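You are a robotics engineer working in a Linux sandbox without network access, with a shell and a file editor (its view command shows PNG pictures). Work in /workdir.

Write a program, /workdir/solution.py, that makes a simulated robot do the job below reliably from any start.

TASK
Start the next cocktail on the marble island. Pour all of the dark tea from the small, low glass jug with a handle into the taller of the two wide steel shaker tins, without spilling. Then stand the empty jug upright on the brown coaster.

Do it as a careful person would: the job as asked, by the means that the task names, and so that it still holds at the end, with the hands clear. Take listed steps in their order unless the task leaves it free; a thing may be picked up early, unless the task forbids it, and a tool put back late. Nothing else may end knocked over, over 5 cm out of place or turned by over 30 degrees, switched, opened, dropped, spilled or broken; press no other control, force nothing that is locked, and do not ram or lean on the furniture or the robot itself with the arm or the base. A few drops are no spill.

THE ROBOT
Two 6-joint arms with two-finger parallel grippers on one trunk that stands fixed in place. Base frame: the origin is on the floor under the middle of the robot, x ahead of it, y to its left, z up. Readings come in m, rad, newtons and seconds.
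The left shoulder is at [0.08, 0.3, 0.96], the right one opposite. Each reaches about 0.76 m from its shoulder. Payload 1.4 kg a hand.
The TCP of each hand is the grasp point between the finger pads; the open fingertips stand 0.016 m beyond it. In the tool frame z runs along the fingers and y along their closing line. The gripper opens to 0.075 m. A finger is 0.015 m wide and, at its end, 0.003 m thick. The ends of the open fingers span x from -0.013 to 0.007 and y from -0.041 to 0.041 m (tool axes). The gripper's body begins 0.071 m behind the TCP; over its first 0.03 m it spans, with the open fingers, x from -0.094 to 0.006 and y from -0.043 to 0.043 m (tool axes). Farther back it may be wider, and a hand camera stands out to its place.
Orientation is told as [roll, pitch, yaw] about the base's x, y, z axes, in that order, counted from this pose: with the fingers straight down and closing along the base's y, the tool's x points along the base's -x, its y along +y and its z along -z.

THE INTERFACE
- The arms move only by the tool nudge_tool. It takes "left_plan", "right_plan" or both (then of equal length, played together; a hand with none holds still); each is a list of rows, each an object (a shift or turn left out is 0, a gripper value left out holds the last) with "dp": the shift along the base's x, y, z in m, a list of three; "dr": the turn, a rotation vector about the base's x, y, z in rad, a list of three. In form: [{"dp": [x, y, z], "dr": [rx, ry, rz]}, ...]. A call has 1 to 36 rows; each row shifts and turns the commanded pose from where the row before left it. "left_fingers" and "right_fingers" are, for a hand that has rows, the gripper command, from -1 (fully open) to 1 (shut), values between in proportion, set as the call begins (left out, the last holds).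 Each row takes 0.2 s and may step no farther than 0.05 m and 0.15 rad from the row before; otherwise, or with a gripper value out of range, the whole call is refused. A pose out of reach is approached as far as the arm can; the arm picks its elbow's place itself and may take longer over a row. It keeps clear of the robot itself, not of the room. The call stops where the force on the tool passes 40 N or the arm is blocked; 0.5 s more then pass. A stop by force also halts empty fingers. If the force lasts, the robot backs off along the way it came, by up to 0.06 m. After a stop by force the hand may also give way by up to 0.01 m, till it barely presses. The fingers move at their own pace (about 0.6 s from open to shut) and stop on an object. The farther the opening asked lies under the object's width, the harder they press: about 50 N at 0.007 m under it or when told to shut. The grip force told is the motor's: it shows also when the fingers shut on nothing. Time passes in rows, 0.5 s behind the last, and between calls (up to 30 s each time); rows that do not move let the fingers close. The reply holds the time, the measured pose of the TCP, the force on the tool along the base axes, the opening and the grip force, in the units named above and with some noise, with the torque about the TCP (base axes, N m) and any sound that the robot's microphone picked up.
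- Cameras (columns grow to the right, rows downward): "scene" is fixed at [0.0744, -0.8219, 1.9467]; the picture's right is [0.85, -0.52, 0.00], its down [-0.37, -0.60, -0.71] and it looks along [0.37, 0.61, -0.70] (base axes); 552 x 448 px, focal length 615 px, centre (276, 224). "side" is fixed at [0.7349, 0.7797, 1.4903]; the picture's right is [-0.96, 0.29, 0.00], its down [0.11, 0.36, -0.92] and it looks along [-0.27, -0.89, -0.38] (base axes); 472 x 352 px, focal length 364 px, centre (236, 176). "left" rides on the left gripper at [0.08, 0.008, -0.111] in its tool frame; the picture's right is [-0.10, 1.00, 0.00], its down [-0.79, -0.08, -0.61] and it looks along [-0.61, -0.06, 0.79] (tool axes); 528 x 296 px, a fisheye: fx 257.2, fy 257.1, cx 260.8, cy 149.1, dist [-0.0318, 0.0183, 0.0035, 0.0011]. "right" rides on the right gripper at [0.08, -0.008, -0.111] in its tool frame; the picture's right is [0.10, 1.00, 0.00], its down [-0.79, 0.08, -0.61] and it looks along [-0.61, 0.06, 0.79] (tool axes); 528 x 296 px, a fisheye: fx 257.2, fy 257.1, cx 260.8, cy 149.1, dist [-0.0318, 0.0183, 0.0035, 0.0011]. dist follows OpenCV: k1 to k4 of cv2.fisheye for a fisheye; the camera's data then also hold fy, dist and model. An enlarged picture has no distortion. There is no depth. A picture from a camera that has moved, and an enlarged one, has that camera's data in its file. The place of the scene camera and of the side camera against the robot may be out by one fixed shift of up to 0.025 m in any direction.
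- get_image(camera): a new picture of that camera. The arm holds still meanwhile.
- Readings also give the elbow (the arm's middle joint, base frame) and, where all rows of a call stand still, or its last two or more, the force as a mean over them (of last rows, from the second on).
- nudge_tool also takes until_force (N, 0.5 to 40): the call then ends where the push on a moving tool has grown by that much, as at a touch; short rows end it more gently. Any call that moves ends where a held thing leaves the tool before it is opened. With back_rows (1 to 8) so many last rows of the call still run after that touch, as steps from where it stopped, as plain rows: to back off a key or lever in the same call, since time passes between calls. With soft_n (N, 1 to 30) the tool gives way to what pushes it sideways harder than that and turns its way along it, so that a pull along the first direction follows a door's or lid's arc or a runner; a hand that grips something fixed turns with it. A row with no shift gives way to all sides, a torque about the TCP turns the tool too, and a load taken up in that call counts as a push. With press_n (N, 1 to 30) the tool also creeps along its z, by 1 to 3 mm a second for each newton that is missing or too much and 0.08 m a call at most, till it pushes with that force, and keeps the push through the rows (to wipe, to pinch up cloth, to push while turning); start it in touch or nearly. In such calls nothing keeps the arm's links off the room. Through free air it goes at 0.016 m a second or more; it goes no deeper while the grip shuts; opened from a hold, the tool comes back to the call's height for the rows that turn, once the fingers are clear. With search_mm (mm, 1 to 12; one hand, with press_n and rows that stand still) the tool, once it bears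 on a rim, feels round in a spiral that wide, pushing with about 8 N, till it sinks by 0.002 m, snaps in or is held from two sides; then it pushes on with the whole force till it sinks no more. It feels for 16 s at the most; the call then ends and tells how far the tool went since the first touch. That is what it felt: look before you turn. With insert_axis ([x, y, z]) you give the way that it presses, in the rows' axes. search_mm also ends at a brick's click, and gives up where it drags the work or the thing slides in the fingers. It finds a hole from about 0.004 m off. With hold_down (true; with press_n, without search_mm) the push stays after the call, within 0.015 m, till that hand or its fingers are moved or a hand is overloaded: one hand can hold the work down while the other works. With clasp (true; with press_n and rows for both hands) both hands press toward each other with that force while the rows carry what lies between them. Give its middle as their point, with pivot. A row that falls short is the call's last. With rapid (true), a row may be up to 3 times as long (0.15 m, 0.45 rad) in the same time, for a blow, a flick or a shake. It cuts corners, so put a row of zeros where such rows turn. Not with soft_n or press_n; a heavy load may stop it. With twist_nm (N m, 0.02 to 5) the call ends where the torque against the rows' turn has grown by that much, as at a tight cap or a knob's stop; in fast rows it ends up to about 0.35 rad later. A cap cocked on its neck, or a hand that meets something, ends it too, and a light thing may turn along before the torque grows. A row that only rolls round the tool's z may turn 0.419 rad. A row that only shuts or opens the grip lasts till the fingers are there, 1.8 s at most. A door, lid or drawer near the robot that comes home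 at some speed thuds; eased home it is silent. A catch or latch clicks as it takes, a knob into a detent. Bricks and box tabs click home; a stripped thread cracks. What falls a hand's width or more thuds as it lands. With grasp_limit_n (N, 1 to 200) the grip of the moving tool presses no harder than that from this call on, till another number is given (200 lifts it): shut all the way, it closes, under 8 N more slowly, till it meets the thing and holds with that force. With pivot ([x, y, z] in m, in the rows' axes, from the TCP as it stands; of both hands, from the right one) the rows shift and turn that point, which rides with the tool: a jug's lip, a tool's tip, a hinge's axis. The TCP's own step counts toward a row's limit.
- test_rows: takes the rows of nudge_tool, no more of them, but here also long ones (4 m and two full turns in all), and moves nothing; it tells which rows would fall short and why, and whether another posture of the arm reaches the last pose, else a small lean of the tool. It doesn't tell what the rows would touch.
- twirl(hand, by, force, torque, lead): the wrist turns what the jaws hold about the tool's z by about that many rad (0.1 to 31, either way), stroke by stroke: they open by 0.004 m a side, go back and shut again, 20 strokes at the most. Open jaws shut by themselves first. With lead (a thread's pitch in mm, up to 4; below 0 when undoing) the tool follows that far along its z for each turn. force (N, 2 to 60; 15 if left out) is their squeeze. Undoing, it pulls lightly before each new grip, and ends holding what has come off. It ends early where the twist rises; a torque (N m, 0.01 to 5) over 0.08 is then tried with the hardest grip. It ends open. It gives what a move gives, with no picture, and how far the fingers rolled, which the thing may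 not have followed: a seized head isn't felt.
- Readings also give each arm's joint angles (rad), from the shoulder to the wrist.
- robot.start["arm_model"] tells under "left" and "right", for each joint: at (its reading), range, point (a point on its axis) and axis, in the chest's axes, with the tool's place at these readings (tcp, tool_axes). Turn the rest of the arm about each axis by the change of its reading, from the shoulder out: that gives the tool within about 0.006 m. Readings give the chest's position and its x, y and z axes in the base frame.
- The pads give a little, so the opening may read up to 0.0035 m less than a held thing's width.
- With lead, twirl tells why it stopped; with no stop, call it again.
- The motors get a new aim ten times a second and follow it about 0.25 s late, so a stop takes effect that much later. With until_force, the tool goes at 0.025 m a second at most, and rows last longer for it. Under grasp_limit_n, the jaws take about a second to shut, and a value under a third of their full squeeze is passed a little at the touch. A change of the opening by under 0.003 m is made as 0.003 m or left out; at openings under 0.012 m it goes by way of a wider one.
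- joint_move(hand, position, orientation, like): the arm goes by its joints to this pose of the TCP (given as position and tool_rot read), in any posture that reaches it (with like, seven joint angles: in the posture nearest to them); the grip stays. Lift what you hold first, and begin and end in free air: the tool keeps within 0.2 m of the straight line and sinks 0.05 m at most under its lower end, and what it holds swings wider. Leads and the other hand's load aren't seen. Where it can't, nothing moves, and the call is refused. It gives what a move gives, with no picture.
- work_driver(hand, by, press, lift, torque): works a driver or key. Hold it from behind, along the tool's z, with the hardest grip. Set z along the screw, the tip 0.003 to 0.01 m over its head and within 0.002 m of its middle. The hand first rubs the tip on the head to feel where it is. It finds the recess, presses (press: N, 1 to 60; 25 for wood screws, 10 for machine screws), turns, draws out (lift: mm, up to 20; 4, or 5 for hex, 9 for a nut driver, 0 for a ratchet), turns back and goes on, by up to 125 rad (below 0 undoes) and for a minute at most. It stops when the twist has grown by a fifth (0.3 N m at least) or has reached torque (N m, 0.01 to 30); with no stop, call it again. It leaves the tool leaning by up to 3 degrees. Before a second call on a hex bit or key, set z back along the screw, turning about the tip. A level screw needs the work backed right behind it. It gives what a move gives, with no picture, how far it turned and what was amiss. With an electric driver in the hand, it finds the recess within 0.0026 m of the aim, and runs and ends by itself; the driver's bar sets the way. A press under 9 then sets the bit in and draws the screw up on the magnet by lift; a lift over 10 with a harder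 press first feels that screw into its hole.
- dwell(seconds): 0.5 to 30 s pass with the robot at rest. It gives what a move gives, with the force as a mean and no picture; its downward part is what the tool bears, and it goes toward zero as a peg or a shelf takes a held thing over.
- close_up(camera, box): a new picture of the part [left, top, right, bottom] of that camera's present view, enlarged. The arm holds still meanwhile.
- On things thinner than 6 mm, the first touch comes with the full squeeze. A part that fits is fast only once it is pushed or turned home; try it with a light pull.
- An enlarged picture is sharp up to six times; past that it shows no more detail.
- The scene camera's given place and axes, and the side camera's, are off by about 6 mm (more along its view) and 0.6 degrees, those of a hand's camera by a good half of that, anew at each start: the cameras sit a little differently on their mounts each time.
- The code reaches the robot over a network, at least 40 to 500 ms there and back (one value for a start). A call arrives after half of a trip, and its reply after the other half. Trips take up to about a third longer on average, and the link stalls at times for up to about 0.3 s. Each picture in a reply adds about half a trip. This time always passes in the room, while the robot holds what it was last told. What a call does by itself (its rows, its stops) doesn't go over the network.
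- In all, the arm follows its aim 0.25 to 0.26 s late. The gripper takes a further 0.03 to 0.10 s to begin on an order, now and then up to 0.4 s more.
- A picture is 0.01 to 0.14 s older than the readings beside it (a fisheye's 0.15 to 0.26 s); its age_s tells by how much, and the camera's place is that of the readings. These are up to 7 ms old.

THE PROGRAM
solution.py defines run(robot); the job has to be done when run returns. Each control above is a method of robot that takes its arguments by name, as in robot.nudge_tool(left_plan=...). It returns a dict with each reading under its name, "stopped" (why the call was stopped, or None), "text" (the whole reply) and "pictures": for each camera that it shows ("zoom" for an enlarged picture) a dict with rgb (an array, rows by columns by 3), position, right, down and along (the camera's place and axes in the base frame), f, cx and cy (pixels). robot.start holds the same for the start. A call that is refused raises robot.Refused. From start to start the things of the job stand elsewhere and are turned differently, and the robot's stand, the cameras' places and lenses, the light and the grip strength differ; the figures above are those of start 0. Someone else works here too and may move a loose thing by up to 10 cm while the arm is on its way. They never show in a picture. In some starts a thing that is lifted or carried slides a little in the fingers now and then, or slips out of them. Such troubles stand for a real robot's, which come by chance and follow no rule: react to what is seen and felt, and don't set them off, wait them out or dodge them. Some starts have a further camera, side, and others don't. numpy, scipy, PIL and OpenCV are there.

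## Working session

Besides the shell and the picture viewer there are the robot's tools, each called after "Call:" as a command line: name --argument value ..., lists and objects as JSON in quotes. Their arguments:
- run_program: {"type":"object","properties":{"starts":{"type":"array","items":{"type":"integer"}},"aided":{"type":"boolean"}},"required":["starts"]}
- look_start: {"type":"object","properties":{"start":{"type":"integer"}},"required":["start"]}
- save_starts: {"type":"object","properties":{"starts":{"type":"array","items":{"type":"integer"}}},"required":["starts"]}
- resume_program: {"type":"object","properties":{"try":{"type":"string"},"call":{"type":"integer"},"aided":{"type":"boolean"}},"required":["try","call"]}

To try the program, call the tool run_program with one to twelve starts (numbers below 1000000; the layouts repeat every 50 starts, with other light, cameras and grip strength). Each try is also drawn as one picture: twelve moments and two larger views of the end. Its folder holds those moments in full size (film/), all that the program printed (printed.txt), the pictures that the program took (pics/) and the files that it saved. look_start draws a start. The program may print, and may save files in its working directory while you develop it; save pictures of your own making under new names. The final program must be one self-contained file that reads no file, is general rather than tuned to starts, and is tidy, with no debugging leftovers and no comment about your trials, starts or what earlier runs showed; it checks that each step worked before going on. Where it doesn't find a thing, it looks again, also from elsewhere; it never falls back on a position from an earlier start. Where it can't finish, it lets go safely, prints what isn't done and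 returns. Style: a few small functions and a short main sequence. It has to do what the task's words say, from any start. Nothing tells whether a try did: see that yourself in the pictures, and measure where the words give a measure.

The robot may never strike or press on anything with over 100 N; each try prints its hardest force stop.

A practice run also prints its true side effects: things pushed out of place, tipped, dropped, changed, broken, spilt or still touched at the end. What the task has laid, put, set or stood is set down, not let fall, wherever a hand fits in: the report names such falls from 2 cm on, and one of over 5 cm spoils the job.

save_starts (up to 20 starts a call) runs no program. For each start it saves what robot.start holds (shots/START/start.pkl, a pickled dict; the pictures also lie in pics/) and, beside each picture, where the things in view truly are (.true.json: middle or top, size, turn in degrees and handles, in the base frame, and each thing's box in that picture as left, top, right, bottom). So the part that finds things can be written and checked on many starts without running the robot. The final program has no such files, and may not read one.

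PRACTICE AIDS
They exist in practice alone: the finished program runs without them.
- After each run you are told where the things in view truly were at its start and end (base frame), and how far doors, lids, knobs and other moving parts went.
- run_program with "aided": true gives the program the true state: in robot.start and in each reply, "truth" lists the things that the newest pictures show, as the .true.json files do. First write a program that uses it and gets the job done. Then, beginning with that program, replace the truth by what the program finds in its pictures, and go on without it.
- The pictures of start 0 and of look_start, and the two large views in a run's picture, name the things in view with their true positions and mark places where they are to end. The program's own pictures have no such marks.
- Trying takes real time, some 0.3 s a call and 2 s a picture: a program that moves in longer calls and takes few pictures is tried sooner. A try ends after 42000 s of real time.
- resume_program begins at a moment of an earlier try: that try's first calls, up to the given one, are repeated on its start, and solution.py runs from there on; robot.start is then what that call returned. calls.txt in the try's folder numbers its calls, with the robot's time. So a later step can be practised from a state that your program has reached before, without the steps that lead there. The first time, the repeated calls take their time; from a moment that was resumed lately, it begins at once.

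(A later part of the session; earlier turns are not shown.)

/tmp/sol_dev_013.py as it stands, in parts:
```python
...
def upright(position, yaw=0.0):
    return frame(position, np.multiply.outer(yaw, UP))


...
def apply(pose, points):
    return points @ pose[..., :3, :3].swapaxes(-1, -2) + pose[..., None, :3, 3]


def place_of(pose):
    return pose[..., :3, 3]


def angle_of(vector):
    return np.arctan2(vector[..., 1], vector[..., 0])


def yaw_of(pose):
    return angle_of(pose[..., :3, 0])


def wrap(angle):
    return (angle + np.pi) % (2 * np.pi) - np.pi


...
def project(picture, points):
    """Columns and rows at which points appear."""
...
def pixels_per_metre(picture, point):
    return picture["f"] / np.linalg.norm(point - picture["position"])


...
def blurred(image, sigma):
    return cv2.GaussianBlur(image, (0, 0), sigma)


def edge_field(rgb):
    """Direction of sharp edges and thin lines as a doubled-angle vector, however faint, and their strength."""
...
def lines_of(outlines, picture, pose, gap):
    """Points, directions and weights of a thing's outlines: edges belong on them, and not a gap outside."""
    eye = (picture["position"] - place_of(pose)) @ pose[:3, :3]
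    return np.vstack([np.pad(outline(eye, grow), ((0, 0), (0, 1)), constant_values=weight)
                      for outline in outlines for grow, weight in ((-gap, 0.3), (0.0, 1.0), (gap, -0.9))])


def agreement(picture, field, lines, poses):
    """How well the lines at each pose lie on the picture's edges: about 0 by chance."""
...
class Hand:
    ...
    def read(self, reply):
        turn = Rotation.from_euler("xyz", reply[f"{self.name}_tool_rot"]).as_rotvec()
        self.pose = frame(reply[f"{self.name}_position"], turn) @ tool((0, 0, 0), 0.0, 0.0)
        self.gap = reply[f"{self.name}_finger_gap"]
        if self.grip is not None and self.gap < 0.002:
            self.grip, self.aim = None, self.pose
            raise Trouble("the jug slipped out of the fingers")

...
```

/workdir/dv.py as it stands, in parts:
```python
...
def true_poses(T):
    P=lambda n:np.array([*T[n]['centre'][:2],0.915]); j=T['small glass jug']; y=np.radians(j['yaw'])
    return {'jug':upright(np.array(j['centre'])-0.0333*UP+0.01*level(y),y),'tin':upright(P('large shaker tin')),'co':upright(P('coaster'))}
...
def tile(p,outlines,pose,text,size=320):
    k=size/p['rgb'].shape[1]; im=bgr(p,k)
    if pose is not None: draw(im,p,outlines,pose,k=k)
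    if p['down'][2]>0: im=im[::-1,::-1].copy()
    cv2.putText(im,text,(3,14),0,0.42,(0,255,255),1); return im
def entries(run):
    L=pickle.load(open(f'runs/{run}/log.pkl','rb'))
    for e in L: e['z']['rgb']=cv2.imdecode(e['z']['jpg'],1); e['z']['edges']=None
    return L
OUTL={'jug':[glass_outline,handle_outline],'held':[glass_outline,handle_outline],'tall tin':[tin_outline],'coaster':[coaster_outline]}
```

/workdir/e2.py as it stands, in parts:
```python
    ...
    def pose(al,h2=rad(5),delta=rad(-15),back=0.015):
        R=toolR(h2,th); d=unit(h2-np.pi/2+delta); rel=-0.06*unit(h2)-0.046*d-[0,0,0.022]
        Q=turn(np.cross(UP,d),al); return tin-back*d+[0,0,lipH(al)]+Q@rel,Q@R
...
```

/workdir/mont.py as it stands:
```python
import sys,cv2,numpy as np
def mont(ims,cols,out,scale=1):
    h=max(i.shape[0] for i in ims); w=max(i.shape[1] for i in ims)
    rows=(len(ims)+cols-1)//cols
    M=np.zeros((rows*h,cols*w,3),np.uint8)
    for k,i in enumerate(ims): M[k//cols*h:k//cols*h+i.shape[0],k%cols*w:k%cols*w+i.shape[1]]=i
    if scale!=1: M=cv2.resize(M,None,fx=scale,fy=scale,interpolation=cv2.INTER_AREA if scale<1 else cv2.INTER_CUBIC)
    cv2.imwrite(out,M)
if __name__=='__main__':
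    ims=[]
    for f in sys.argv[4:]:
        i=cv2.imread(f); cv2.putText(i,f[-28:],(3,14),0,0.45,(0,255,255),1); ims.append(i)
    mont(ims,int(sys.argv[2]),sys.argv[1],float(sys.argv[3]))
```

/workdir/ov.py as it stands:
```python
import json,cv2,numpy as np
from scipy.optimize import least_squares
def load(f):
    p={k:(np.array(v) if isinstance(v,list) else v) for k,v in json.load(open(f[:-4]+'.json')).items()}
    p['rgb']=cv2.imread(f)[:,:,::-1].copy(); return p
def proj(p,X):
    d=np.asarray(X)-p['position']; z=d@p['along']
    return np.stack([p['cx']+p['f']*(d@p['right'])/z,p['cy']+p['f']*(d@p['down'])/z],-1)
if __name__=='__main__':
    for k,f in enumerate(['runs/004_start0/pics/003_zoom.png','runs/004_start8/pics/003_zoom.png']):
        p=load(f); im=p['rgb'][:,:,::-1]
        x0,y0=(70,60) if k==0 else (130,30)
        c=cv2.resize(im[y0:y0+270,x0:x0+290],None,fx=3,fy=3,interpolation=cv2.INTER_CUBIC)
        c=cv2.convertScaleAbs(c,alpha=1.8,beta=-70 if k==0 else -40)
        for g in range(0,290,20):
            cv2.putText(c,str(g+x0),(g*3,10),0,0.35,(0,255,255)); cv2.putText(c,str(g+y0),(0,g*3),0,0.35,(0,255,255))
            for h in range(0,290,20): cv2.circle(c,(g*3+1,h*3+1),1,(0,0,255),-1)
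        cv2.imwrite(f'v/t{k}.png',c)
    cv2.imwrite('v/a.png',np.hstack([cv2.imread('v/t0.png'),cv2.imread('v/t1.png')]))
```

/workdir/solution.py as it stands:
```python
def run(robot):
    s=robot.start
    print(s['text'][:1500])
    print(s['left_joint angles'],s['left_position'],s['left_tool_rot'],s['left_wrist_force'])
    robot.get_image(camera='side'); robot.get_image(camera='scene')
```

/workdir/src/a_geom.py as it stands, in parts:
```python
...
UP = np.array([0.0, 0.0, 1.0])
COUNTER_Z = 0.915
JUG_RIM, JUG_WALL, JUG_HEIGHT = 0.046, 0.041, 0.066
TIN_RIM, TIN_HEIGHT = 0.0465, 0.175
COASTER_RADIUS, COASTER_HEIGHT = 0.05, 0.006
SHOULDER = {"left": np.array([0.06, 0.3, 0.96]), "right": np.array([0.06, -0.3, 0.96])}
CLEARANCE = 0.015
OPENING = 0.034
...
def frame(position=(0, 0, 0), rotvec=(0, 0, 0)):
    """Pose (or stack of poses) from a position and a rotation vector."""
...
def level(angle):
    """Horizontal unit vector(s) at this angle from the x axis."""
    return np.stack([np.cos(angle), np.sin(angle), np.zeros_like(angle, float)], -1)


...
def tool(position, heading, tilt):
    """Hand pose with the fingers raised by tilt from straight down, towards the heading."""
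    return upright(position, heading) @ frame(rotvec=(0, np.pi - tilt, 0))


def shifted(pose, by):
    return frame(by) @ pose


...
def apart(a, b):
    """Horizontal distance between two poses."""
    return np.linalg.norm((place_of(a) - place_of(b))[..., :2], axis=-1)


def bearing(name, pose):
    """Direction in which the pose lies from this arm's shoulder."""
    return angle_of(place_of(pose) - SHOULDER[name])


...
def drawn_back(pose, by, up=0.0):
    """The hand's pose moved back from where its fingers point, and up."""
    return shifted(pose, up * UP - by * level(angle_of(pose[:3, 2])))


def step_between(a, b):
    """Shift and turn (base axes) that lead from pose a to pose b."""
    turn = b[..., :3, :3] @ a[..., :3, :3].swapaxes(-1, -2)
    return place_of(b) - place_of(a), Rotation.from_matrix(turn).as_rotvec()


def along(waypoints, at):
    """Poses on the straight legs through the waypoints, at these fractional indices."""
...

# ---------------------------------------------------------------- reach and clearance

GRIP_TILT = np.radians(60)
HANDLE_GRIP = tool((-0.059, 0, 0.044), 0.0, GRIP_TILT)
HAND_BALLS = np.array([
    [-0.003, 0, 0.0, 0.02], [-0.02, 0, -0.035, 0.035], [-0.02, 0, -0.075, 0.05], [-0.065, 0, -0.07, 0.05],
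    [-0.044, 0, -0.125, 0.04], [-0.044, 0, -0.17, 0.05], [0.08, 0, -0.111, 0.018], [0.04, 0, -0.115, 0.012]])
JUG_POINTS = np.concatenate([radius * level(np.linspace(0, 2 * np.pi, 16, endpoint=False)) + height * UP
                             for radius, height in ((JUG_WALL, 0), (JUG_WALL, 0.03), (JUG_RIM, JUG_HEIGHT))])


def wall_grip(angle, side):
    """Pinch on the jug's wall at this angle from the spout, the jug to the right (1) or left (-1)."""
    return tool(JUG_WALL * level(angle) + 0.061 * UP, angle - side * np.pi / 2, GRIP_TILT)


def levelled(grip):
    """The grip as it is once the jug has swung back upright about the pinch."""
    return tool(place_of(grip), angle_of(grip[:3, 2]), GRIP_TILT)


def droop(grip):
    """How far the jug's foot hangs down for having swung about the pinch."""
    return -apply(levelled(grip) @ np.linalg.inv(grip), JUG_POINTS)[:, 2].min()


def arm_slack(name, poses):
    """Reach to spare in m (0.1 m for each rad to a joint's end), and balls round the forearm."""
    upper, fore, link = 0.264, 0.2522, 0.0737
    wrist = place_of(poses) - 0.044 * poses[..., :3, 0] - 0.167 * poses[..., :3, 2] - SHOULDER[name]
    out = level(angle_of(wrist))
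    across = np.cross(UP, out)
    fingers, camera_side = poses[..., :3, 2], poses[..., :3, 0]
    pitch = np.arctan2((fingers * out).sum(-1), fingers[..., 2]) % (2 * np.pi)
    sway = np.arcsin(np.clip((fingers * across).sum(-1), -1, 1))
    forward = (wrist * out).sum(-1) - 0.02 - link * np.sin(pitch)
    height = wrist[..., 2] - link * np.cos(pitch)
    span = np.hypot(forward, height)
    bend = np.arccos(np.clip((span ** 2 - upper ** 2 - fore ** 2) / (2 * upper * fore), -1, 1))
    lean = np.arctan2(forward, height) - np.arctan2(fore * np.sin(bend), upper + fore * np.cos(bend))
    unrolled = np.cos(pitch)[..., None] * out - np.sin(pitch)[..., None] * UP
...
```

```bash
cd /workdir && cp /tmp/sol_dev_013.py solution.py && cp -r src src_v1 && cat > t20.py <<'E'
exec(open('dv.py').read())
from scipy.ndimage import gaussian_filter1d
import os
def votes(picture,jug):
    field = blurred(picture["edges"], 1.6)
    body = lines_of([glass_outline], picture, jug, 0.003)
    width = round(0.0018 * pixels_per_metre(picture, place_of(jug)))
    for u, v in zip(*project(picture, apply(jug, body[body[:, 6] > 0, :3]))):
        cv2.circle(field, (round(u), round(v)), width, (0, 0, 0), -1)
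    turns = np.radians(np.arange(0, 360, 3.0))
    poses = jug @ upright((0, 0, 0), turns)
    return np.array([agreement(picture, field, lines_of([handle_outline], picture, pose, 0.003), pose[None])[0] for pose in poses])
out={}
for d in sorted(glob.glob('runs/01[23]_*')):
    run=os.path.basename(d); seen={}
    for i,e in enumerate(entries(run)):
        if e['kind']!='jug' or not e['ok']: continue
        t=e['truth']['small glass jug']; key=(e['camera'],round(e['spread'][0]*1000),round(t['yaw']/8))
        if key in seen: continue
        seen[key]=1
        p=e['z']; p['edges']=edge_field(p['rgb']); P=e['fit']; ty=np.radians(t['yaw'])
        v=votes(p,P@upright((0,0,0),ty-yaw_of(P)))
        near=np.r_[v[:3],v[-2:]].max(); far=v[6:-5]; 
        rel=np.degrees(wrap(ty-angle_of(place_of(P)-p['position'])))
        print(f"{run[4:]:8s} #{i:2d} {e['camera']:5s} s{key[1]:2d} rel {rel:5.0f} true {near:.2f} other {far.max():.2f} at {(far.argmax()+6)*3}", 'BAD' if far.max()>near else '')
E
export OMP_NUM_THREADS=1 OPENBLAS_NUM_THREADS=1; python t20.py | sort -k3,3 -k6,6n | awk '{printf "%s | ", $0; if (NR%2==0) print ""}' | tr -s ' '
```

```text
start0 # 1 scene s20 rel -33 true 0.41 other 0.12 at 186 | start1 # 1 scene s20 rel 6 true 0.45 other 0.14 at 171 | 
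start13 # 1 scene s20 rel -139 true 0.26 other 0.11 at 123 | start2 # 1 scene s20 rel -154 true 0.45 other 0.10 at 339 | 
start3 # 1 scene s20 rel -113 true 0.72 other 0.16 at 291 | start30 # 1 scene s20 rel 123 true 0.62 other 0.16 at 39 | 
start38 # 1 scene s20 rel 133 true 0.41 other 0.19 at 27 | start4 # 1 scene s20 rel 40 true 0.54 other 0.18 at 168 | 
start5 # 1 scene s20 rel -33 true 0.67 other 0.18 at 183 | start7 # 1 scene s20 rel -130 true 0.39 other 0.18 at 297 | 
start0 # 3 right s25 rel -3 true 0.51 other 0.18 at 99 | start1 # 3 right s25 rel 27 true 0.26 other 0.13 at 186 | 
start13 # 3 right s25 rel -109 true 0.74 other 0.15 at 201 | start2 # 3 right s25 rel 139 true 0.17 other 0.06 at 63 | 
start3 # 3 right s25 rel 9 true 0.37 other 0.12 at 210 | start30 # 3 right s25 rel 139 true 0.27 other 0.13 at 87 | 
start38 # 3 right s25 rel 160 true 0.24 other 0.18 at 54 | start4 # 3 right s25 rel 49 true 0.69 other 0.11 at 168 | 
start5 # 3 right s25 rel 59 true 0.68 other 0.13 at 240 | start7 # 3 right s25 rel -127 true 0.34 other 0.10 at 219 | 
start0 # 5 right s13 rel -2 true 0.42 other 0.17 at 126 | start1 # 5 right s13 rel -0 true 0.41 other 0.19 at 87 | 
start13 # 5 left s25 rel -43 true 0.49 other 0.09 at 246 | start2 # 5 left s25 rel -161 true 0.24 other 0.12 at 189 | 
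start3 # 5 right s13 rel 0 true 0.30 other 0.15 at 18 | start30 # 5 left s25 rel -154 true 0.17 other 0.16 at 297 | 
start38 # 5 left s25 rel -135 true 0.19 other 0.15 at 276 | start4 # 5 left s25 rel 116 true 0.37 other 0.07 at 123 | 
start5 # 5 right s13 rel 53 true 0.50 other 0.10 at 126 | start7 # 5 left s25 rel -61 true 0.73 other 0.09 at 282 | 
start30 # 6 left s13 rel -140 true 0.15 other 0.07 at 36 | start7 # 6 left s13 rel -13 true 0.47 other 0.14 at 243 | 
start0 # 6 right s 8 rel -1 true 0.40 other 0.18 at 186 | start1 # 6 right s 8 rel -4 true 0.27 other 0.20 at 69 | 
start3 # 6 right s 8 rel -2 true 0.19 other 0.09 at 183 | start5 # 6 right s 8 rel 54 true 0.57 other 0.16 at 21 | 
start2 # 7 left s13 rel 171 true 0.16 other 0.11 at 240 | start4 # 7 left s13 rel 68 true 0.66 other 0.20 at 24 | 
start30 # 7 left s 8 rel 165 true 0.18 other 0.06 at 321 | start7 # 7 left s 8 rel -18 true 0.34 other 0.12 at 252 | 
start0 # 8 scene s20 rel -24 true 0.33 other 0.10 at 183 | start5 # 8 scene s20 rel -88 true 0.91 other 0.15 at 255 | 
start4 # 8 left s 8 rel 71 true 0.47 other 0.10 at 342 | start30 # 9 scene s20 rel 5 true 0.54 other 0.15 at 222 | 
start38 # 9 left s13 rel 172 true 0.15 other 0.19 at 87 BAD | start7 # 9 scene s20 rel -127 true 0.45 other 0.18 at 294 | 
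start7 #13 left s25 rel -53 true 0.66 other 0.09 at 327 | start38 #20 left s 8 rel -179 true 0.16 other 0.19 at 72 BAD | 
start4 #28 left s 8 rel 0 true 0.22 other 0.14 at 159 | start7 #14 left s13 rel 0 true 0.43 other 0.22 at 60 | 
start7 #15 left s 8 rel 2 true 0.37 other 0.14 at 180 | start4 #27 left s13 rel 1 true 0.29 other 0.13 at 54 | 
start4 #32 left s13 rel 1 true 0.24 other 0.15 at 282 | start4 #25 left s25 rel 15 true 0.28 other 0.08 at 135 | 
start7 #11 right s25 rel -125 true 0.43 other 0.13 at 210 | start7 #20 right s25 rel -18 true 0.31 other 0.09 at 243 | 
start5 #27 right s25 rel -13 true 0.28 other 0.11 at 231 | start7 #81 right s13 rel -5 true 0.18 other 0.17 at 219 | 
start30 #23 right s13 rel -4 true 0.16 other 0.12 at 216 | start4 #14 right s13 rel -3 true 0.45 other 0.15 at 222 | 
start7 #22 right s13 rel -3 true 0.44 other 0.15 at 192 | start1 #15 right s13 rel -2 true 0.32 other 0.22 at 93 | 
start0 #12 right s13 rel -1 true 0.38 other 0.17 at 84 | start30 #13 right s13 rel -1 true 0.20 other 0.14 at 258 | 
start5 #12 right s13 rel -1 true 0.28 other 0.10 at 66 | start0 #13 right s 8 rel -3 true 0.30 other 0.24 at 75 | 
start30 #14 right s 8 rel -4 true 0.20 other 0.16 at 192 | start4 #15 right s 8 rel -2 true 0.33 other 0.13 at 192 | 
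start5 #13 right s 8 rel -1 true 0.18 other 0.19 at 339 BAD | start5 #29 right s13 rel -0 true 0.21 other 0.11 at 129 | 
start5 #30 right s 8 rel 0 true 0.15 other 0.14 at 189 | start5 #39 right s13 rel -0 true 0.21 other 0.18 at 87 | 
start7 #23 right s 8 rel -5 true 0.30 other 0.18 at 276 | start5 #10 right s25 rel 1 true 0.26 other 0.11 at 225 | 
start0 #27 right s13 rel 2 true 0.34 other 0.22 at 99 | start3 #15 right s13 rel 2 true 0.14 other 0.08 at 177 | 
start4 #12 right s25 rel 3 true 0.48 other 0.10 at 213 | start0 #10 right s25 rel 6 true 0.44 other 0.14 at 99 | 
start30 #11 right s25 rel 14 true 0.29 other 0.12 at 204 | start5 #25 scene s20 rel -102 true 0.84 other 0.16 at 273 | 
start4 #23 scene s50 rel -59 true 0.55 other 0.13 at 192 | start7 #18 scene s20 rel -19 true 0.51 other 0.25 at 186 | 
start4 #10 scene s20 rel -5 true 0.55 other 0.14 at 216 | 
```

```bash
cd /workdir && cat > t21.py <<'E'
exec(open('dv.py').read())
import os
rng=np.random.default_rng(1)
for d in sorted(glob.glob('runs/01[23]_*')):
    run=os.path.basename(d); n=0
    for i,e in enumerate(entries(run)):
        if e['kind']!='tall tin' or e['camera']=='scene': continue
        n+=1
        if n>5: break
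        p=e['z']; p['edges']=edge_field(p['rgb']); P=e['fit']; eye=(p['position']-place_of(P)-TIN_HEIGHT*UP)
        qs=[]
        for a in (0,1.57,3.14,4.71):
            g=shifted(e['guess'],0.06*level(a+angle_of(eye))); F,q=fit(p,[tin_outline],g,e['spread'],TIN_HEIGHT*UP)
            err=np.linalg.norm(apply(F,TIN_HEIGHT*UP)-apply(P,TIN_HEIGHT*UP))
            qs.append(f"{q:.2f}({err*1000:.0f})")
        print(f"{run[4:]:8s} #{i:2d} s{e['spread'][0]*1000:2.0f} q{e['q']:.2f} elev {np.degrees(np.arctan2(eye[2],np.hypot(*eye[:2]))):.0f} range {np.linalg.norm(eye):.2f} false:",*qs)
E
export OMP_NUM_THREADS=1 OPENBLAS_NUM_THREADS=1; python t21.py
```

```text
start0   #15 s13 q0.29 elev 14 range 0.28 false: 0.29(1) 0.10(78) 0.20(47) 0.11(65)
start0   #17 s 8 q0.20 elev 3 range 0.19 false: 0.09(52) 0.04(56) 0.19(48) 0.04(51)
start0   #20 s13 q0.32 elev 13 range 0.28 false: 0.32(0) 0.07(70) 0.22(53) 0.09(51)
start0   #22 s 8 q0.20 elev 3 range 0.19 false: 0.08(53) 0.04(54) 0.19(59) 0.05(50)
start4   #17 s13 q0.29 elev 12 range 0.30 false: 0.28(1) 0.09(44) 0.19(34) 0.12(51)
start4   #19 s 8 q0.30 elev 10 range 0.23 false: 0.18(33) 0.06(57) 0.20(59) 0.08(64)
start1   # 8 s13 q0.35 elev 12 range 0.30 false: 0.21(37) 0.12(63) 0.35(0) 0.10(59)
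start1   #10 s 8 q0.24 elev 13 range 0.20 false: 0.11(44) 0.12(36) 0.13(57) 0.06(63)
start3   # 8 s13 q0.28 elev 16 range 0.31 false: 0.23(21) 0.08(71) 0.14(52) 0.13(13)
start3   #10 s 8 q0.25 elev 14 range 0.21 false: 0.10(61) 0.07(49) 0.13(59) 0.05(68)
start30  #16 s13 q0.33 elev 15 range 0.30 false: 0.17(56) 0.25(16) 0.33(1) 0.10(75)
start30  #18 s 8 q0.28 elev 11 range 0.20 false: 0.13(39) 0.07(67) 0.19(58) 0.07(55)
start5   #15 s13 q0.23 elev 19 range 0.29 false: 0.24(1) 0.10(43) 0.17(40) 0.07(85)
start5   #17 s 8 q0.12 elev 11 range 0.18 false: 0.00(64) 0.03(66) 0.13(59) 0.02(55)
start5   #32 s13 q0.26 elev 15 range 0.28 false: 0.27(2) 0.18(23) 0.19(45) 0.10(64)
start5   #34 s 8 q0.18 elev 11 range 0.18 false: 0.03(56) 0.04(68) 0.16(59) 0.04(57)
start7   #25 s13 q0.31 elev 14 range 0.29 false: 0.31(1) 0.08(56) 0.22(47) 0.10(68)
start7   #27 s 8 q0.15 elev 1 range 0.19 false: 0.04(61) 0.03(53) 0.14(55) 0.05(53)
start7   #30 s13 q0.08 elev 16 range 0.25 false: 0.07(26) 0.11(93) 0.08(74) 0.06(42)
start7   #32 s13 q0.18 elev 10 range 0.27 false: 0.09(53) 0.04(62) 0.13(51) 0.08(26)
start7   #34 s 8 q0.12 elev -1 range 0.18 false: 0.02(60) 0.01(55) 0.14(55) 0.05(60)
```

```bash
cd /workdir && python - <<'E'
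import re
s=open('src/a_geom.py').read()
head=s[:s.index('# ---------------------------------------------------------------- reach and clearance')]
head=head.replace('''SHOULDER = {"left": np.array([0.06, 0.3, 0.96]), "right": np.array([0.06, -0.3, 0.96])}
''','''SHOULDERS = {"left": np.array([0.06, 0.3, 0.96]), "right": np.array([0.06, -0.3, 0.96])}
''')
head=head.replace('''def bearing(name, pose):
    """Direction in which the pose lies from this arm's shoulder."""
    return angle_of(place_of(pose) - SHOULDER[name])
''','''def bearing(hand, pose):
    """Direction in which the pose lies from this hand's shoulder."""
    return angle_of(place_of(pose) - hand.shoulder)
''')
head=head.replace('''    return shifted(pose, up * UP - by * level(angle_of(pose[:3, 2])))
''','''    return shifted(pose, up * UP - by * level(angle_of(pose[..., :3, 2])))


def drawn_in(hand, pose, by, up=0.0):
    """The pose moved towards this hand's shoulder, and up."""
    return shifted(pose, up * UP - by * level(bearing(hand, pose)))
''')
body='''# ---------------------------------------------------------------- reach and clearance

HAND_BALLS = np.array([
    [-0.003, 0, 0.0, 0.02], [-0.02, 0, -0.035, 0.035], [-0.02, 0, -0.075, 0.05], [-0.065, 0, -0.07, 0.05],
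    [-0.044, 0, -0.125, 0.04], [-0.044, 0, -0.17, 0.05], [0.08, 0, -0.111, 0.018], [0.04, 0, -0.115, 0.012]])
JUG_POINTS = np.concatenate([radius * level(np.linspace(0, 2 * np.pi, 16, endpoint=False)) + height * UP
                             for radius, height in ((JUG_WALL, 0), (JUG_WALL, 0.03), (JUG_RIM, JUG_HEIGHT))])


def arm_slack(hand, poses):
    """Reach to spare in m (0.1 m for each rad to a joint's end), and balls round the forearm."""
    upper, fore, link = 0.264, 0.2522, 0.0737
    wrist = place_of(poses) - 0.044 * poses[..., :3, 0] - 0.167 * poses[..., :3, 2] - hand.shoulder
    out = level(angle_of(wrist))
    across = np.cross(UP, out)
    fingers, camera_side = poses[..., :3, 2], poses[..., :3, 0]
    pitch = np.arctan2((fingers * out).sum(-1), fingers[..., 2]) % (2 * np.pi)
    sway = np.arcsin(np.clip((fingers * across).sum(-1), -1, 1))
    forward = (wrist * out).sum(-1) - 0.02 - link * np.sin(pitch)
    height = wrist[..., 2] - link * np.cos(pitch)
    span = np.hypot(forward, height)
    bend = np.arccos(np.clip((span ** 2 - upper ** 2 - fore ** 2) / (2 * upper * fore), -1, 1))
    lean = np.arctan2(forward, height) - np.arctan2(fore * np.sin(bend), upper + fore * np.cos(bend))
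    unrolled = np.cos(pitch)[..., None] * out - np.sin(pitch)[..., None] * UP
    roll = np.arccos(np.clip((camera_side * unrolled).sum(-1), -1, 1))
    joints = np.minimum.reduce([1.536 - abs(pitch - lean - bend - 0.24), 1.536 - abs(sway), 2.059 - roll, 2.8 - bend])
    slope = np.sin(lean + bend)[..., None] * out + np.cos(lean + bend)[..., None] * UP
    end = hand.shoulder + (0.02 + forward[..., None]) * out + height[..., None] * UP
    forearm = np.stack([end - back * slope for back in (0.0, 0.07, 0.14)], -2)
    return np.minimum(upper + fore - span, 0.1 * joints), forearm


def gap_to(posts, points, radii=0.0):
    """Least distance from balls to upright cylinders (x, y, radius, top)."""
    gap = np.full(points.shape[:-2], np.inf)
    for x, y, radius, top in posts:
        beside, above = np.hypot(points[..., 0] - x, points[..., 1] - y) - radius, points[..., 2] - top
        distance = np.hypot(np.maximum(beside, 0), np.maximum(above, 0)) + np.minimum(np.maximum(beside, above), 0)
        gap = np.minimum(gap, (distance - radii).min(-1))
    return gap


def margin(hand, poses, posts):
    """How safely the arm takes these poses, in m: below 0 it falls short or comes too near a post."""
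    slack, forearm = arm_slack(hand, poses)
    gap = np.minimum(gap_to(posts, apply(poses, HAND_BALLS[:, :3]), HAND_BALLS[:, 3]), gap_to(posts, forearm, 0.04))
    return np.minimum(slack - 0.004, gap - CLEARANCE)


def path_risk(hand, waypoints, posts):
    """The least margin on a path, for the arm and the jug if it is held, and how long the path runs tight."""
    poses = along(waypoints, np.linspace(0, len(waypoints) - 1, 12 * len(waypoints)))
    margins = margin(hand, poses[2:], posts)
    if hand.grip is not None:
        margins = np.minimum(margins, gap_to(posts, apply(poses[2:] @ np.linalg.inv(hand.grip), JUG_POINTS)) - 0.008)
    lengths = np.linalg.norm(np.diff(place_of(poses[1:]), axis=0), axis=1)
    return margins.min(), lengths @ (np.maximum(0.025 - margins, 0) + 0.003) ** 2


# ---------------------------------------------------------------- grips: the hand's pose in the jug's frame

GRIP_TILT = np.radians(60)
HANDLE_GRIP = tool((-0.059, 0, 0.044), 0.0, GRIP_TILT)
WALL_GRIPS = [tool(JUG_WALL * level(angle) + 0.061 * UP, angle + side * np.pi / 2, GRIP_TILT)
              for angle in np.radians(np.r_[-135:-34:10, 35:136:10]) for side in (1, -1)]


def levelled(grip):
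    """The grip as it is once the jug has swung back upright about the pinch."""
    return tool(place_of(grip), angle_of(grip[:3, 2]), GRIP_TILT)


def droop(grip):
    """How far the jug's foot hangs down for having swung about the pinch."""
    return -apply(levelled(grip) @ np.linalg.inv(grip), JUG_POINTS)[:, 2].min()


def has_slid(grip):
    """Whether the handle no longer lies well between the fingers."""
    shift, turn = step_between(HANDLE_GRIP, grip)
    return np.linalg.norm(shift) > 0.012 or np.linalg.norm(turn) > 0.35


def way_in(hand, jugs, grip):
    """The hand's poses for taking the jug: looking at it, just clear of it, gripping it, lifting it."""
    at = jugs @ grip
    far, near = ((0.05, 0.045), (0.03, 0.01)) if grip is HANDLE_GRIP else ((0.075, 0.045), (0.0, 0.035))
    return np.array([drawn_in(hand, drawn_back(at, *far), 0.025), drawn_back(at, *near), at, drawn_in(hand, at, 0.025, 0.05)])


def hold_margin(hand, jugs, grip, posts):
    return margin(hand, way_in(hand, jugs, grip), posts).min(0)


# ---------------------------------------------------------------- plans

POUR_TILTS = np.radians(np.arange(0, 121, 10.0))
LIP_HEIGHTS = np.array([0.095, 0.093, 0.087, 0.077, 0.065, 0.052, 0.04, 0.03, 0.024, 0.021, 0.021, 0.021, 0.021])


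def pour_poses(hand, tin, headings, swings, short):
    """Jug poses that tip it to its right with the lip over the tin's middle.

    The heading and the lip's place on the rim (its swing towards the spout) each run from a first
    to a last value; short draws the lip towards the arm while the jug is still high.
    """
    part = np.linspace(0, 1, len(POUR_TILTS))
    heading = headings[0] + part * (headings[1] - headings[0])
    lip_angle = swings[0] + part * (swings[1] - swings[0]) - np.pi / 2
    outward = level(heading + lip_angle)
    pulled = short * np.interp(POUR_TILTS, np.radians([0, 25, 60, 90]), [3, 1, 1, 0])
    lip = place_of(tin) + np.outer(TIN_HEIGHT + LIP_HEIGHTS, UP) - np.outer(pulled, level(bearing(hand, tin)))
    tipped = frame(lip, POUR_TILTS[:, None] * np.cross(UP, outward))
    return tipped @ upright((0, 0, 0), heading) @ frame(-JUG_RIM * level(lip_angle) - JUG_HEIGHT * UP)


def plan_pour(hand, tin, posts):
    """The jug's poses for the pour that leaves the arm most to spare, and their margin."""
    headings = bearing(hand, tin) + np.radians([-35, -20, -10, 0, 15])
    options = list(product(product(headings, headings), product(np.radians([-35, -20]), np.radians([-15, -5, 5])),
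                           (0.0, 0.008, 0.016)))
    jugs = np.array([pour_poses(hand, tin, *option) for option in options])
    margins = margin(hand, jugs @ hand.grip, posts).min(-1)
    strain = np.array([0.4 * short + 0.003 * abs(h[1] - h[0]) - 0.002 * s[0] for h, s, short in options])
    best = np.argmax(np.minimum(margins, 0.015) - strain)
    return jugs[best], margins[best]


def beside(hand, tin):
    """The jug's pose a little above the tin and to its left, from where the hand sees the tin's mouth."""
    radial = bearing(hand, tin)
    place = place_of(tin) + (TIN_HEIGHT + 0.04) * UP - 0.07 * level(radial) + 0.09 * level(radial + np.pi / 2)
    return upright(place, radial)


def overhead(hand, pose):
    """The jug's pose over this place, higher than the tin and within the arm's reach."""
    reach = min(np.linalg.norm((place_of(pose) - hand.shoulder)[:2]), 0.56)
    place = hand.shoulder + reach * level(bearing(hand, pose))
    return upright([*place[:2], COUNTER_Z + TIN_HEIGHT + 0.035], bearing(hand, pose))


def free_poses(jug, tin, coaster):
    """The jug's own pose, and others near it in the strip between tin and coaster."""
    x, y, z = place_of(jug)
    nearest = min(x, place_of(coaster)[0] + 0.03)
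    spots = upright([(u, y + v, z) for u in np.linspace(nearest, x, 3) for v in np.arange(-0.09, 0.091, 0.03)])
    free = (apart(spots, tin) > 0.15) & (apart(spots, coaster) > 0.115)
    between = (place_of(spots)[:, 1] > place_of(tin)[1]) & (place_of(spots)[:, 1] < place_of(coaster)[1])
    places = [place_of(jug), *place_of(spots[free & between])]
    turns = np.radians(np.arange(0, 360, 7.5))
    return upright(np.repeat(places, len(turns), 0), np.tile(yaw_of(jug) + turns, len(places)))


def plan_move(jugs, hands, taker, posts, holder=None):
    """The next step on the safest way from the first of these poses to the taker holding the handle.

    Gives a hand (the holder, if one has the handle now), its grip, and the pose to move the jug
    to, which is None if the taker can take it as it stands.
    """
    holds = list(product(hands, [HANDLE_GRIP] + WALL_GRIPS))
    row = {hand: k for k, (hand, grip) in enumerate(holds) if grip is HANDLE_GRIP}
    risk = np.array([np.exp(np.minimum(-hold_margin(hand, jugs, grip, posts) / 0.008, 20)) + 0.05 * (grip is not HANDLE_GRIP)
                     for hand, grip in holds])
    to_come = risk[row[taker]]
    for _ in range(3):
        to_come = np.minimum(to_come, (0.15 + risk + (risk + to_come).min(1, keepdims=True)).min(0))
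    onward = risk + to_come + 0.3 * apart(jugs, jugs[0]) + 0.01 * abs(wrap(yaw_of(jugs) - yaw_of(jugs[0])))
    total = 0.15 + risk[:, 0] + onward.min(1)
    if holder is None and risk[row[taker], 0] <= total.min():
        return taker, HANDLE_GRIP, None
    best = np.argmin(total) if holder is None else row[holder]
    return *holds[best], jugs[np.argmin(onward[best])]


def plan_landing(hand, coaster, posts):
    """The jug's pose on the coaster that this arm reaches best, and its margin."""
    radial = bearing(hand, coaster)
    turn, short = np.array(list(product(np.radians(np.arange(-40, 41, 5.0)), (-0.002, 0.003)))).T
    jugs = upright(place_of(coaster) + COASTER_HEIGHT * UP - np.outer(short, level(radial)), radial + turn)
    margins = hold_margin(hand, jugs, HANDLE_GRIP, posts)
    best = np.argmax(np.minimum(margins, 0.02) - 0.5 * short - 0.002 * abs(turn))
    return jugs[best], margins[best]
'''
open('src/a_geom.py','w').write(head+body)
E
cat > tplan.py <<'E'
exec(open('src/a_geom.py').read())
import json,glob,time,sys
class H:
    def __init__(s,name,off=0): s.name=name; s.shoulder=SHOULDERS[name]+off; s.grip=None
def alltruth(i):
    T={}
    for f in glob.glob(f'shots/{i}/pics/*.true.json'):
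        for t in json.load(open(f))['things']: T[t['name']]=t
    return T
def truth(i):
    T=alltruth(i)
    P=lambda n:np.array([*T[n]['centre'][:2],0.915]); y=np.radians(T['small glass jug']['yaw'])
    return upright(P('small glass jug')+0.01*level(y),y),upright(P('large shaker tin')),upright(P('coaster')),upright(P('vodka bottle'))
def route(h,a,goal,posts):
    routes=[[goal]]+[[drawn_in(h,a,f),drawn_in(h,goal,l),goal] for f,l in product((0,0.05,0.1,0.17),repeat=2)]
    r=np.array([path_risk(h,[a,*x],posts) for x in routes]); k=np.argmin(r[:,1]); return r[k,0],[a,*routes[k]]
if __name__=='__main__':
  worst=float(sys.argv[1])
  for i in range(40):
    jug,tin,co,bo=truth(i); posts=[(*place_of(tin)[:2],TIN_RIM,1.09)]; B=[(*place_of(bo)[:2],0.04,1.24)]
    L,R=H('left',worst*np.array([-0.008,0.012,-0.03])),H('right',worst*np.array([-0.008,-0.012,-0.03]))
    def bgap(h,w):
        poses=along(w,np.linspace(0,len(w)-1,30)); return min(gap_to(B,apply(poses,HAND_BALLS[:,:3]),HAND_BALLS[:,3]).min(),gap_to(B,arm_slack(h,poses)[1],0.04).min())
    o=f'{i:2d} y{np.degrees(yaw_of(jug)):4.0f}'; bg=1; t0=time.time(); rt=1
    def fetch(taker):
        global jug,o,bg,rt
        for k in range(5):
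            h,g,goal=plan_move(free_poses(jug,tin,co),[L,R],taker,posts)
            rest=tool(h.shoulder+(0.19,0,0.06),0.0,np.radians(25)); w=way_in(h,jug,g); h.grip=None
            m,p=route(h,rest,w[0],posts+[(*place_of(jug)[:2],JUG_RIM,0.981)]); rt=min(rt,m); bg=min(bg,bgap(h,p+list(w)))
            o+=f" {h.name[0]}{'H' if g is HANDLE_GRIP else 'W'}{hold_margin(h,jug,g,posts)*1000:.0f}"; h.grip=g
            if goal is None: return
            m,p=route(h,w[3],way_in(h,goal,g)[3],posts); rt=min(rt,m); bg=min(bg,bgap(h,p))
            o+=f">{hold_margin(h,goal,g,posts)*1000:.0f}"; jug=goal
    fetch(R); t0=time.time()-t0
    J,pm=plan_pour(R,tin,posts); G=HANDLE_GRIP
    r=[route(R,a,b,posts)[0]*1000 for a,b in ((way_in(R,jug,G)[3],overhead(R,jug)@G),(overhead(R,jug)@G,beside(R,tin)@G))]
    land,lm=plan_landing(R,co,posts); ll=plan_landing(L,co,posts)[1]
    o=f'{o:34s} pour {pm*1000:3.0f} land {lm*1000:3.0f} {ll*1000:3.0f}'
    if lm<0.005:
        _,_,goal=plan_move(free_poses(jug,tin,co),[L,R],L,posts,R); o+=f" >{hold_margin(R,goal,G,posts)*1000:.0f}"; jug=goal; fetch(L)
    print(f'{o:70s} rt {min(rt*1000,*r):.0f} b {bg*1000:.0f}')
E
export OMP_NUM_THREADS=1 OPENBLAS_NUM_THREADS=1; time (python tplan.py 0 > /tmp/p0.txt & python tplan.py 1 > /tmp/p1.txt; wait); paste -d'|' <(tr -s ' ' < /tmp/p0.txt) <(cut -c9- /tmp/p1.txt | tr -s ' ')
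```

```text
 0 y 21 rH57 pour 9 land 35 83 rt 40 b 268| rH57 pour 9 land 16 97 rt 13 b 268
 1 y 59 rW81>85 rH63 pour 9 land 66 65 rt 40 b 223| rW56>58 rH63 pour 9 land 40 79 rt 17 b 252
 2 y 163 rW44>54 rW51>44 rH48 pour 6 land 65 78 rt 29 b 271| rW19>27 rW28>32 rH37 pour -6 land 40 92 rt -0 b 271
 3 y 43 rH31 pour 9 land 17 67 rt 39 b 318| rH31 pour 9 land -7 81 >90 lH61 rt 17 b 279
 4 y 94 lW65>43 rH42 pour 9 land -12 73 >86 lH53 rt 35 b 164| lW65>34 rH42 pour -1 land -36 86 >59 lH53 rt 4 b 164
 5 y 90 lW31>42 rH54 pour 9 land 34 64 rt 40 b 123| lW6>46 rH49 pour 9 land 15 78 rt 17 b 130
 6 y -18 lH107>73 rH64 pour 9 land 5 88 >64 lH73 rt 22 b 232| lH98>47 rH39 pour -15 land -19 102 >39 lH47 rt -8 b 232
 7 y -90 lW41>41 rH38 pour 9 land 19 66 rt 40 b 123| lW46>48 lH52>68 rH65 pour 9 land -5 79 >65 lH68 rt 17 b 93
 8 y 90 lW58>55 rH57 pour 9 land 99 49 rt 37 b 77| lW33>60 rH38 pour 9 land 71 63 rt 17 b 93
 9 y 87 lW49>103 rH59 pour 9 land -1 71 >70 lH57 rt 39 b 171| lW70>30 rH42 pour 9 land -24 85 >53 lH53 rt 17 b 137
10 y -37 lH109>97 rH72 pour 9 land 64 66 rt 40 b 197| lH96>60 rH67 pour 9 land 39 80 rt 17 b 197
11 y -47 lH93>88 rH67 pour 9 land 94 72 rt 40 b 171| lH68>46 rH59 pour 7 land 66 86 rt 17 b 171
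12 y 90 rW39>73 rH55 pour 9 land 108 67 rt 40 b 195| rW14>45 rH55 pour 9 land 80 81 rt 17 b 195
13 y -79 lW15>40 rH43 pour 9 land 31 65 rt 40 b 153| lW2>54 lH52>89 rH60 pour 9 land 11 79 rt 17 b 104
14 y -20 rH65 pour 9 land 20 84 rt 40 b 274| rH47 pour 9 land 1 98 >53 lH33 rt 17 b 259
15 y -4 rH55 pour 9 land 67 71 rt 23 b 296| rH55 pour 9 land 41 85 rt 17 b 296
16 y 27 rH108 pour 9 land -2 80 >70 lH68 rt 40 b 224| rH81 pour 8 land -25 94 >48 lH46 rt 13 b 228
17 y -48 lH78>81 rH55 pour 9 land 29 65 rt 40 b 186| lH53>46 rH58 pour 9 land 9 79 rt 17 b 186
18 y 90 lW31>49 rH31 pour 9 land 77 65 rt 40 b 142| lW6>26 rH31 pour 9 land 50 79 rt 17 b 142
19 y -19 rH36 pour 9 land 48 59 rt 40 b 229| lH111>88 rH62 pour 9 land 23 72 rt 17 b 229
20 y 178 lW26>33 rH49 pour 9 land -7 57 >76 lH53 rt 26 b 106| lW79>70 lW61>41 rH61 pour 9 land -31 69 >69 lH50 rt 17 b 159
21 y 126 lW83>55 rH51 pour 9 land 83 47 rt 40 b 141| lW58>55 rH52 pour 9 land 56 60 rt 17 b 132
22 y 90 rW-2>33 rW31>35 rH37 pour 8 land 2 84 >70 lH61 rt 18 b 186| rW-26>14 rW10>14 rH14 pour -5 land -22 98 >43 lH36 rt 1 b 186
23 y 115 lW39>20 rH38 pour 9 land -56 83 >64 lH64 rt 34 b 168| lW22>30 lW19>43 rH34 pour 0 land -79 97 >39 lH36 rt 6 b 150
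24 y -79 lH12>93 rH72 pour 9 land 45 82 rt 24 b 91| lW23>31 lH46>66 rH45 pour -5 land 21 96 rt 1 b 132
25 y 90 rW-2>23 rW25>31 rW31>23 rH36 pour 9 land 48 100 rt 17 b 186| rW-26>6 rW8>12 rW11>10 rH10 pour 6 land 24 114 rt 8 b 186
26 y -1 rH48 pour 9 land 89 68 rt 25 b 210| rH28 pour 9 land 61 82 rt 17 b 210
27 y 90 lW68>49 rH45 pour 9 land 27 63 rt 40 b 142| lW48>44 rH45 pour 9 land 7 77 rt 17 b 141
28 y 4 rH73 pour 9 land 11 59 rt 35 b 260| rH51 pour 9 land -13 72 >51 lH73 rt 17 b 260
29 y -17 rH61 pour 9 land 112 84 rt 40 b 243| rH33 pour 9 land 84 99 rt 17 b 243
30 y 176 lW50>56 lW57>46 rH43 pour 9 land 28 62 rt 40 b 96| lW42>56 lW43>59 rH43 pour 5 land 9 75 rt 10 b 117
31 y 49 rH85 pour 9 land 45 68 rt 40 b 305| rH85 pour 9 land 20 82 rt 17 b 305
32 y -79 lH27>78 rH60 pour 9 land -12 66 >60 lH78 rt 31 b 56| lW47>60 lH64>69 rH50 pour -3 land -35 79 >50 lH69 rt 2 b 111
33 y -46 lH103>91 rH64 pour 8 land -13 76 >64 lH91 rt 16 b 181| lH78>47 rH55 pour -21 land -37 90 >55 lH47 rt -14 b 181
34 y 1 rH89 pour 9 land 41 69 rt 40 b 211| rH64 pour 8 land 22 83 rt 17 b 211
35 y 3 rH76 pour 9 land 19 63 rt 40 b 260| rH48 pour 8 land -5 77 >65 lH69 rt 17 b 260
36 y 178 lW47>41 rH26 pour 9 land 29 61 rt 36 b 72| lW65>59 lW57>59 rH49 pour 9 land 10 74 rt 17 b 119
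37 y 90 lW58>59 rH45 pour 9 land 112 48 rt 37 b 98| lW45>53 rH45 pour 9 land 83 62 rt 17 b 152
38 y-171 rW48>42 rW43>54 rH46 pour 9 land 112 69 rt 40 b 212| rW35>33 rW29>44 rH29 pour 9 land 87 83 rt 18 b 215
39 y 90 lW48>20 rH20 pour 9 land 44 74 rt 33 b 133| lW23>35 lW44>53 rH55 pour 8 land 20 88 rt 12 b 160
real	0m24.410s
user	0m42.030s
sys	0m2.198s
```

```bash
cd /workdir && cat > t22.py <<'E'
exec(open('tplan.py').read().split("if __name__")[0])
np.set_printoptions(linewidth=200,suppress=True)
for i in (33,6,0):
    jug,tin,co,bo=truth(i); posts=[(*place_of(tin)[:2],TIN_RIM,1.09)]
    R=H('right',np.array([-0.008,-0.012,-0.03])); R.grip=HANDLE_GRIP
    print(i,place_of(tin),place_of(jug))
    J,m=plan_pour(R,tin,posts); P=J@R.grip
    print(' slack',(arm_slack(R,P)[0]*1000).round(),'\n gap',(1000*gap_to(posts,apply(P,HAND_BALLS[:,:3]),HAND_BALLS[:,3])).round())
    hs=bearing(R,tin)+np.radians([-50,-35,-20,-10,0,15,30])
    opts=list(product(product(hs,hs),product(np.radians([-65,-50,-35,-20,0]),np.radians([-25,-15,-5,5,15,25])),(0.016,)))
    JJ=np.array([pour_poses(R,tin,*o) for o in opts]); M=margin(R,JJ@R.grip,posts); 
    for k in np.argsort(-M.min(1))[:3]: print('  ',np.degrees(np.array(opts[k][0])-bearing(R,tin)).round(),np.degrees(opts[k][1]).round(),(M[k]*1000).round())
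    print('   best per tilt',(M.max(0)*1000).round())
E
python t22.py
```

```text
33 [ 0.694 -0.144  0.915] [0.61794658 0.0188066  0.915     ]
 slack [-17. -17. -12.   1.  21.  41.  61.  72.  65.  43.  22.   3. -14.] 
 gap [75. 71. 66. 60. 55. 49. 43. 34. 25. 19. 18. 17. 14.]
   [ 15. -50.] [-20.   5.] [-21. -19. -14.  -1.  18.  38.  36.  32.  27.  24.  24.  16.   2.]
   [ 15. -50.] [-20. -25.] [-21. -18.  -9.  10.  36.  28.  20.  10.   1.  -6.  -8. -10. -13.]
   [ 15. -50.] [-20.  25.] [-21. -19. -17.  -9.   4.  16.  27.  33.  38.  38.  19.   0. -19.]
   best per tilt [-10. -13.  13.  30.  36.  39.  41.  40.  40.  39.  29.  20.   9.]
6 [ 0.679 -0.126  0.915] [0.62451057 0.05490983 0.915     ]
 slack [-11. -10.  -3.  12.  34.  57.  79.  90.  70.  52.  34.  19.   4.] 
 gap [75. 71. 66. 60. 55. 48. 43. 34. 25. 19. 18. 17. 14.]
   [ 15. -50.] [-20.   5.] [-15. -12.  -7.   6.  25.  40.  36.  32.  27.  24.  24.  16.   2.]
   [ 15. -50.] [-20. -15.] [-15. -12.  -4.  14.  38.  32.  26.  18.  10.   4.   3.   2.  -1.]
   [ 15. -50.] [-20.  -5.] [-15. -12.  -5.  10.  32.  36.  31.  25.  18.  14.  14.  12.   9.]
   best per tilt [-4. -6. 21. 33. 38. 40. 42. 42. 43. 41. 30. 20.  9.]
0 [ 0.662 -0.213  0.915] [ 0.6473358  -0.04341632  0.915     ]
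 slack [ 13.  15.  23.  39.  62.  85. 106.  89.  72.  57.  43.  30.  18.] 
 gap [75. 71. 66. 61. 57. 51. 46. 40. 34. 29. 29. 27. 24.]
   [ 15. -35.] [-20.  -5.] [ 9. 11. 19. 35. 42. 36. 31. 25. 19. 14. 14. 12.  9.]
   [ 15. -50.] [-20.  -5.] [ 9. 12. 19. 36. 41. 36. 31. 25. 18. 14. 14. 12.  9.]
   [  0. -50.] [-20.  -5.] [ 5.  8. 16. 32. 41. 35. 30. 25. 18. 14. 14. 12.  9.]
   best per tilt [19. 19. 38. 43. 45. 48. 47. 46. 49. 45. 36. 20.  9.]
```

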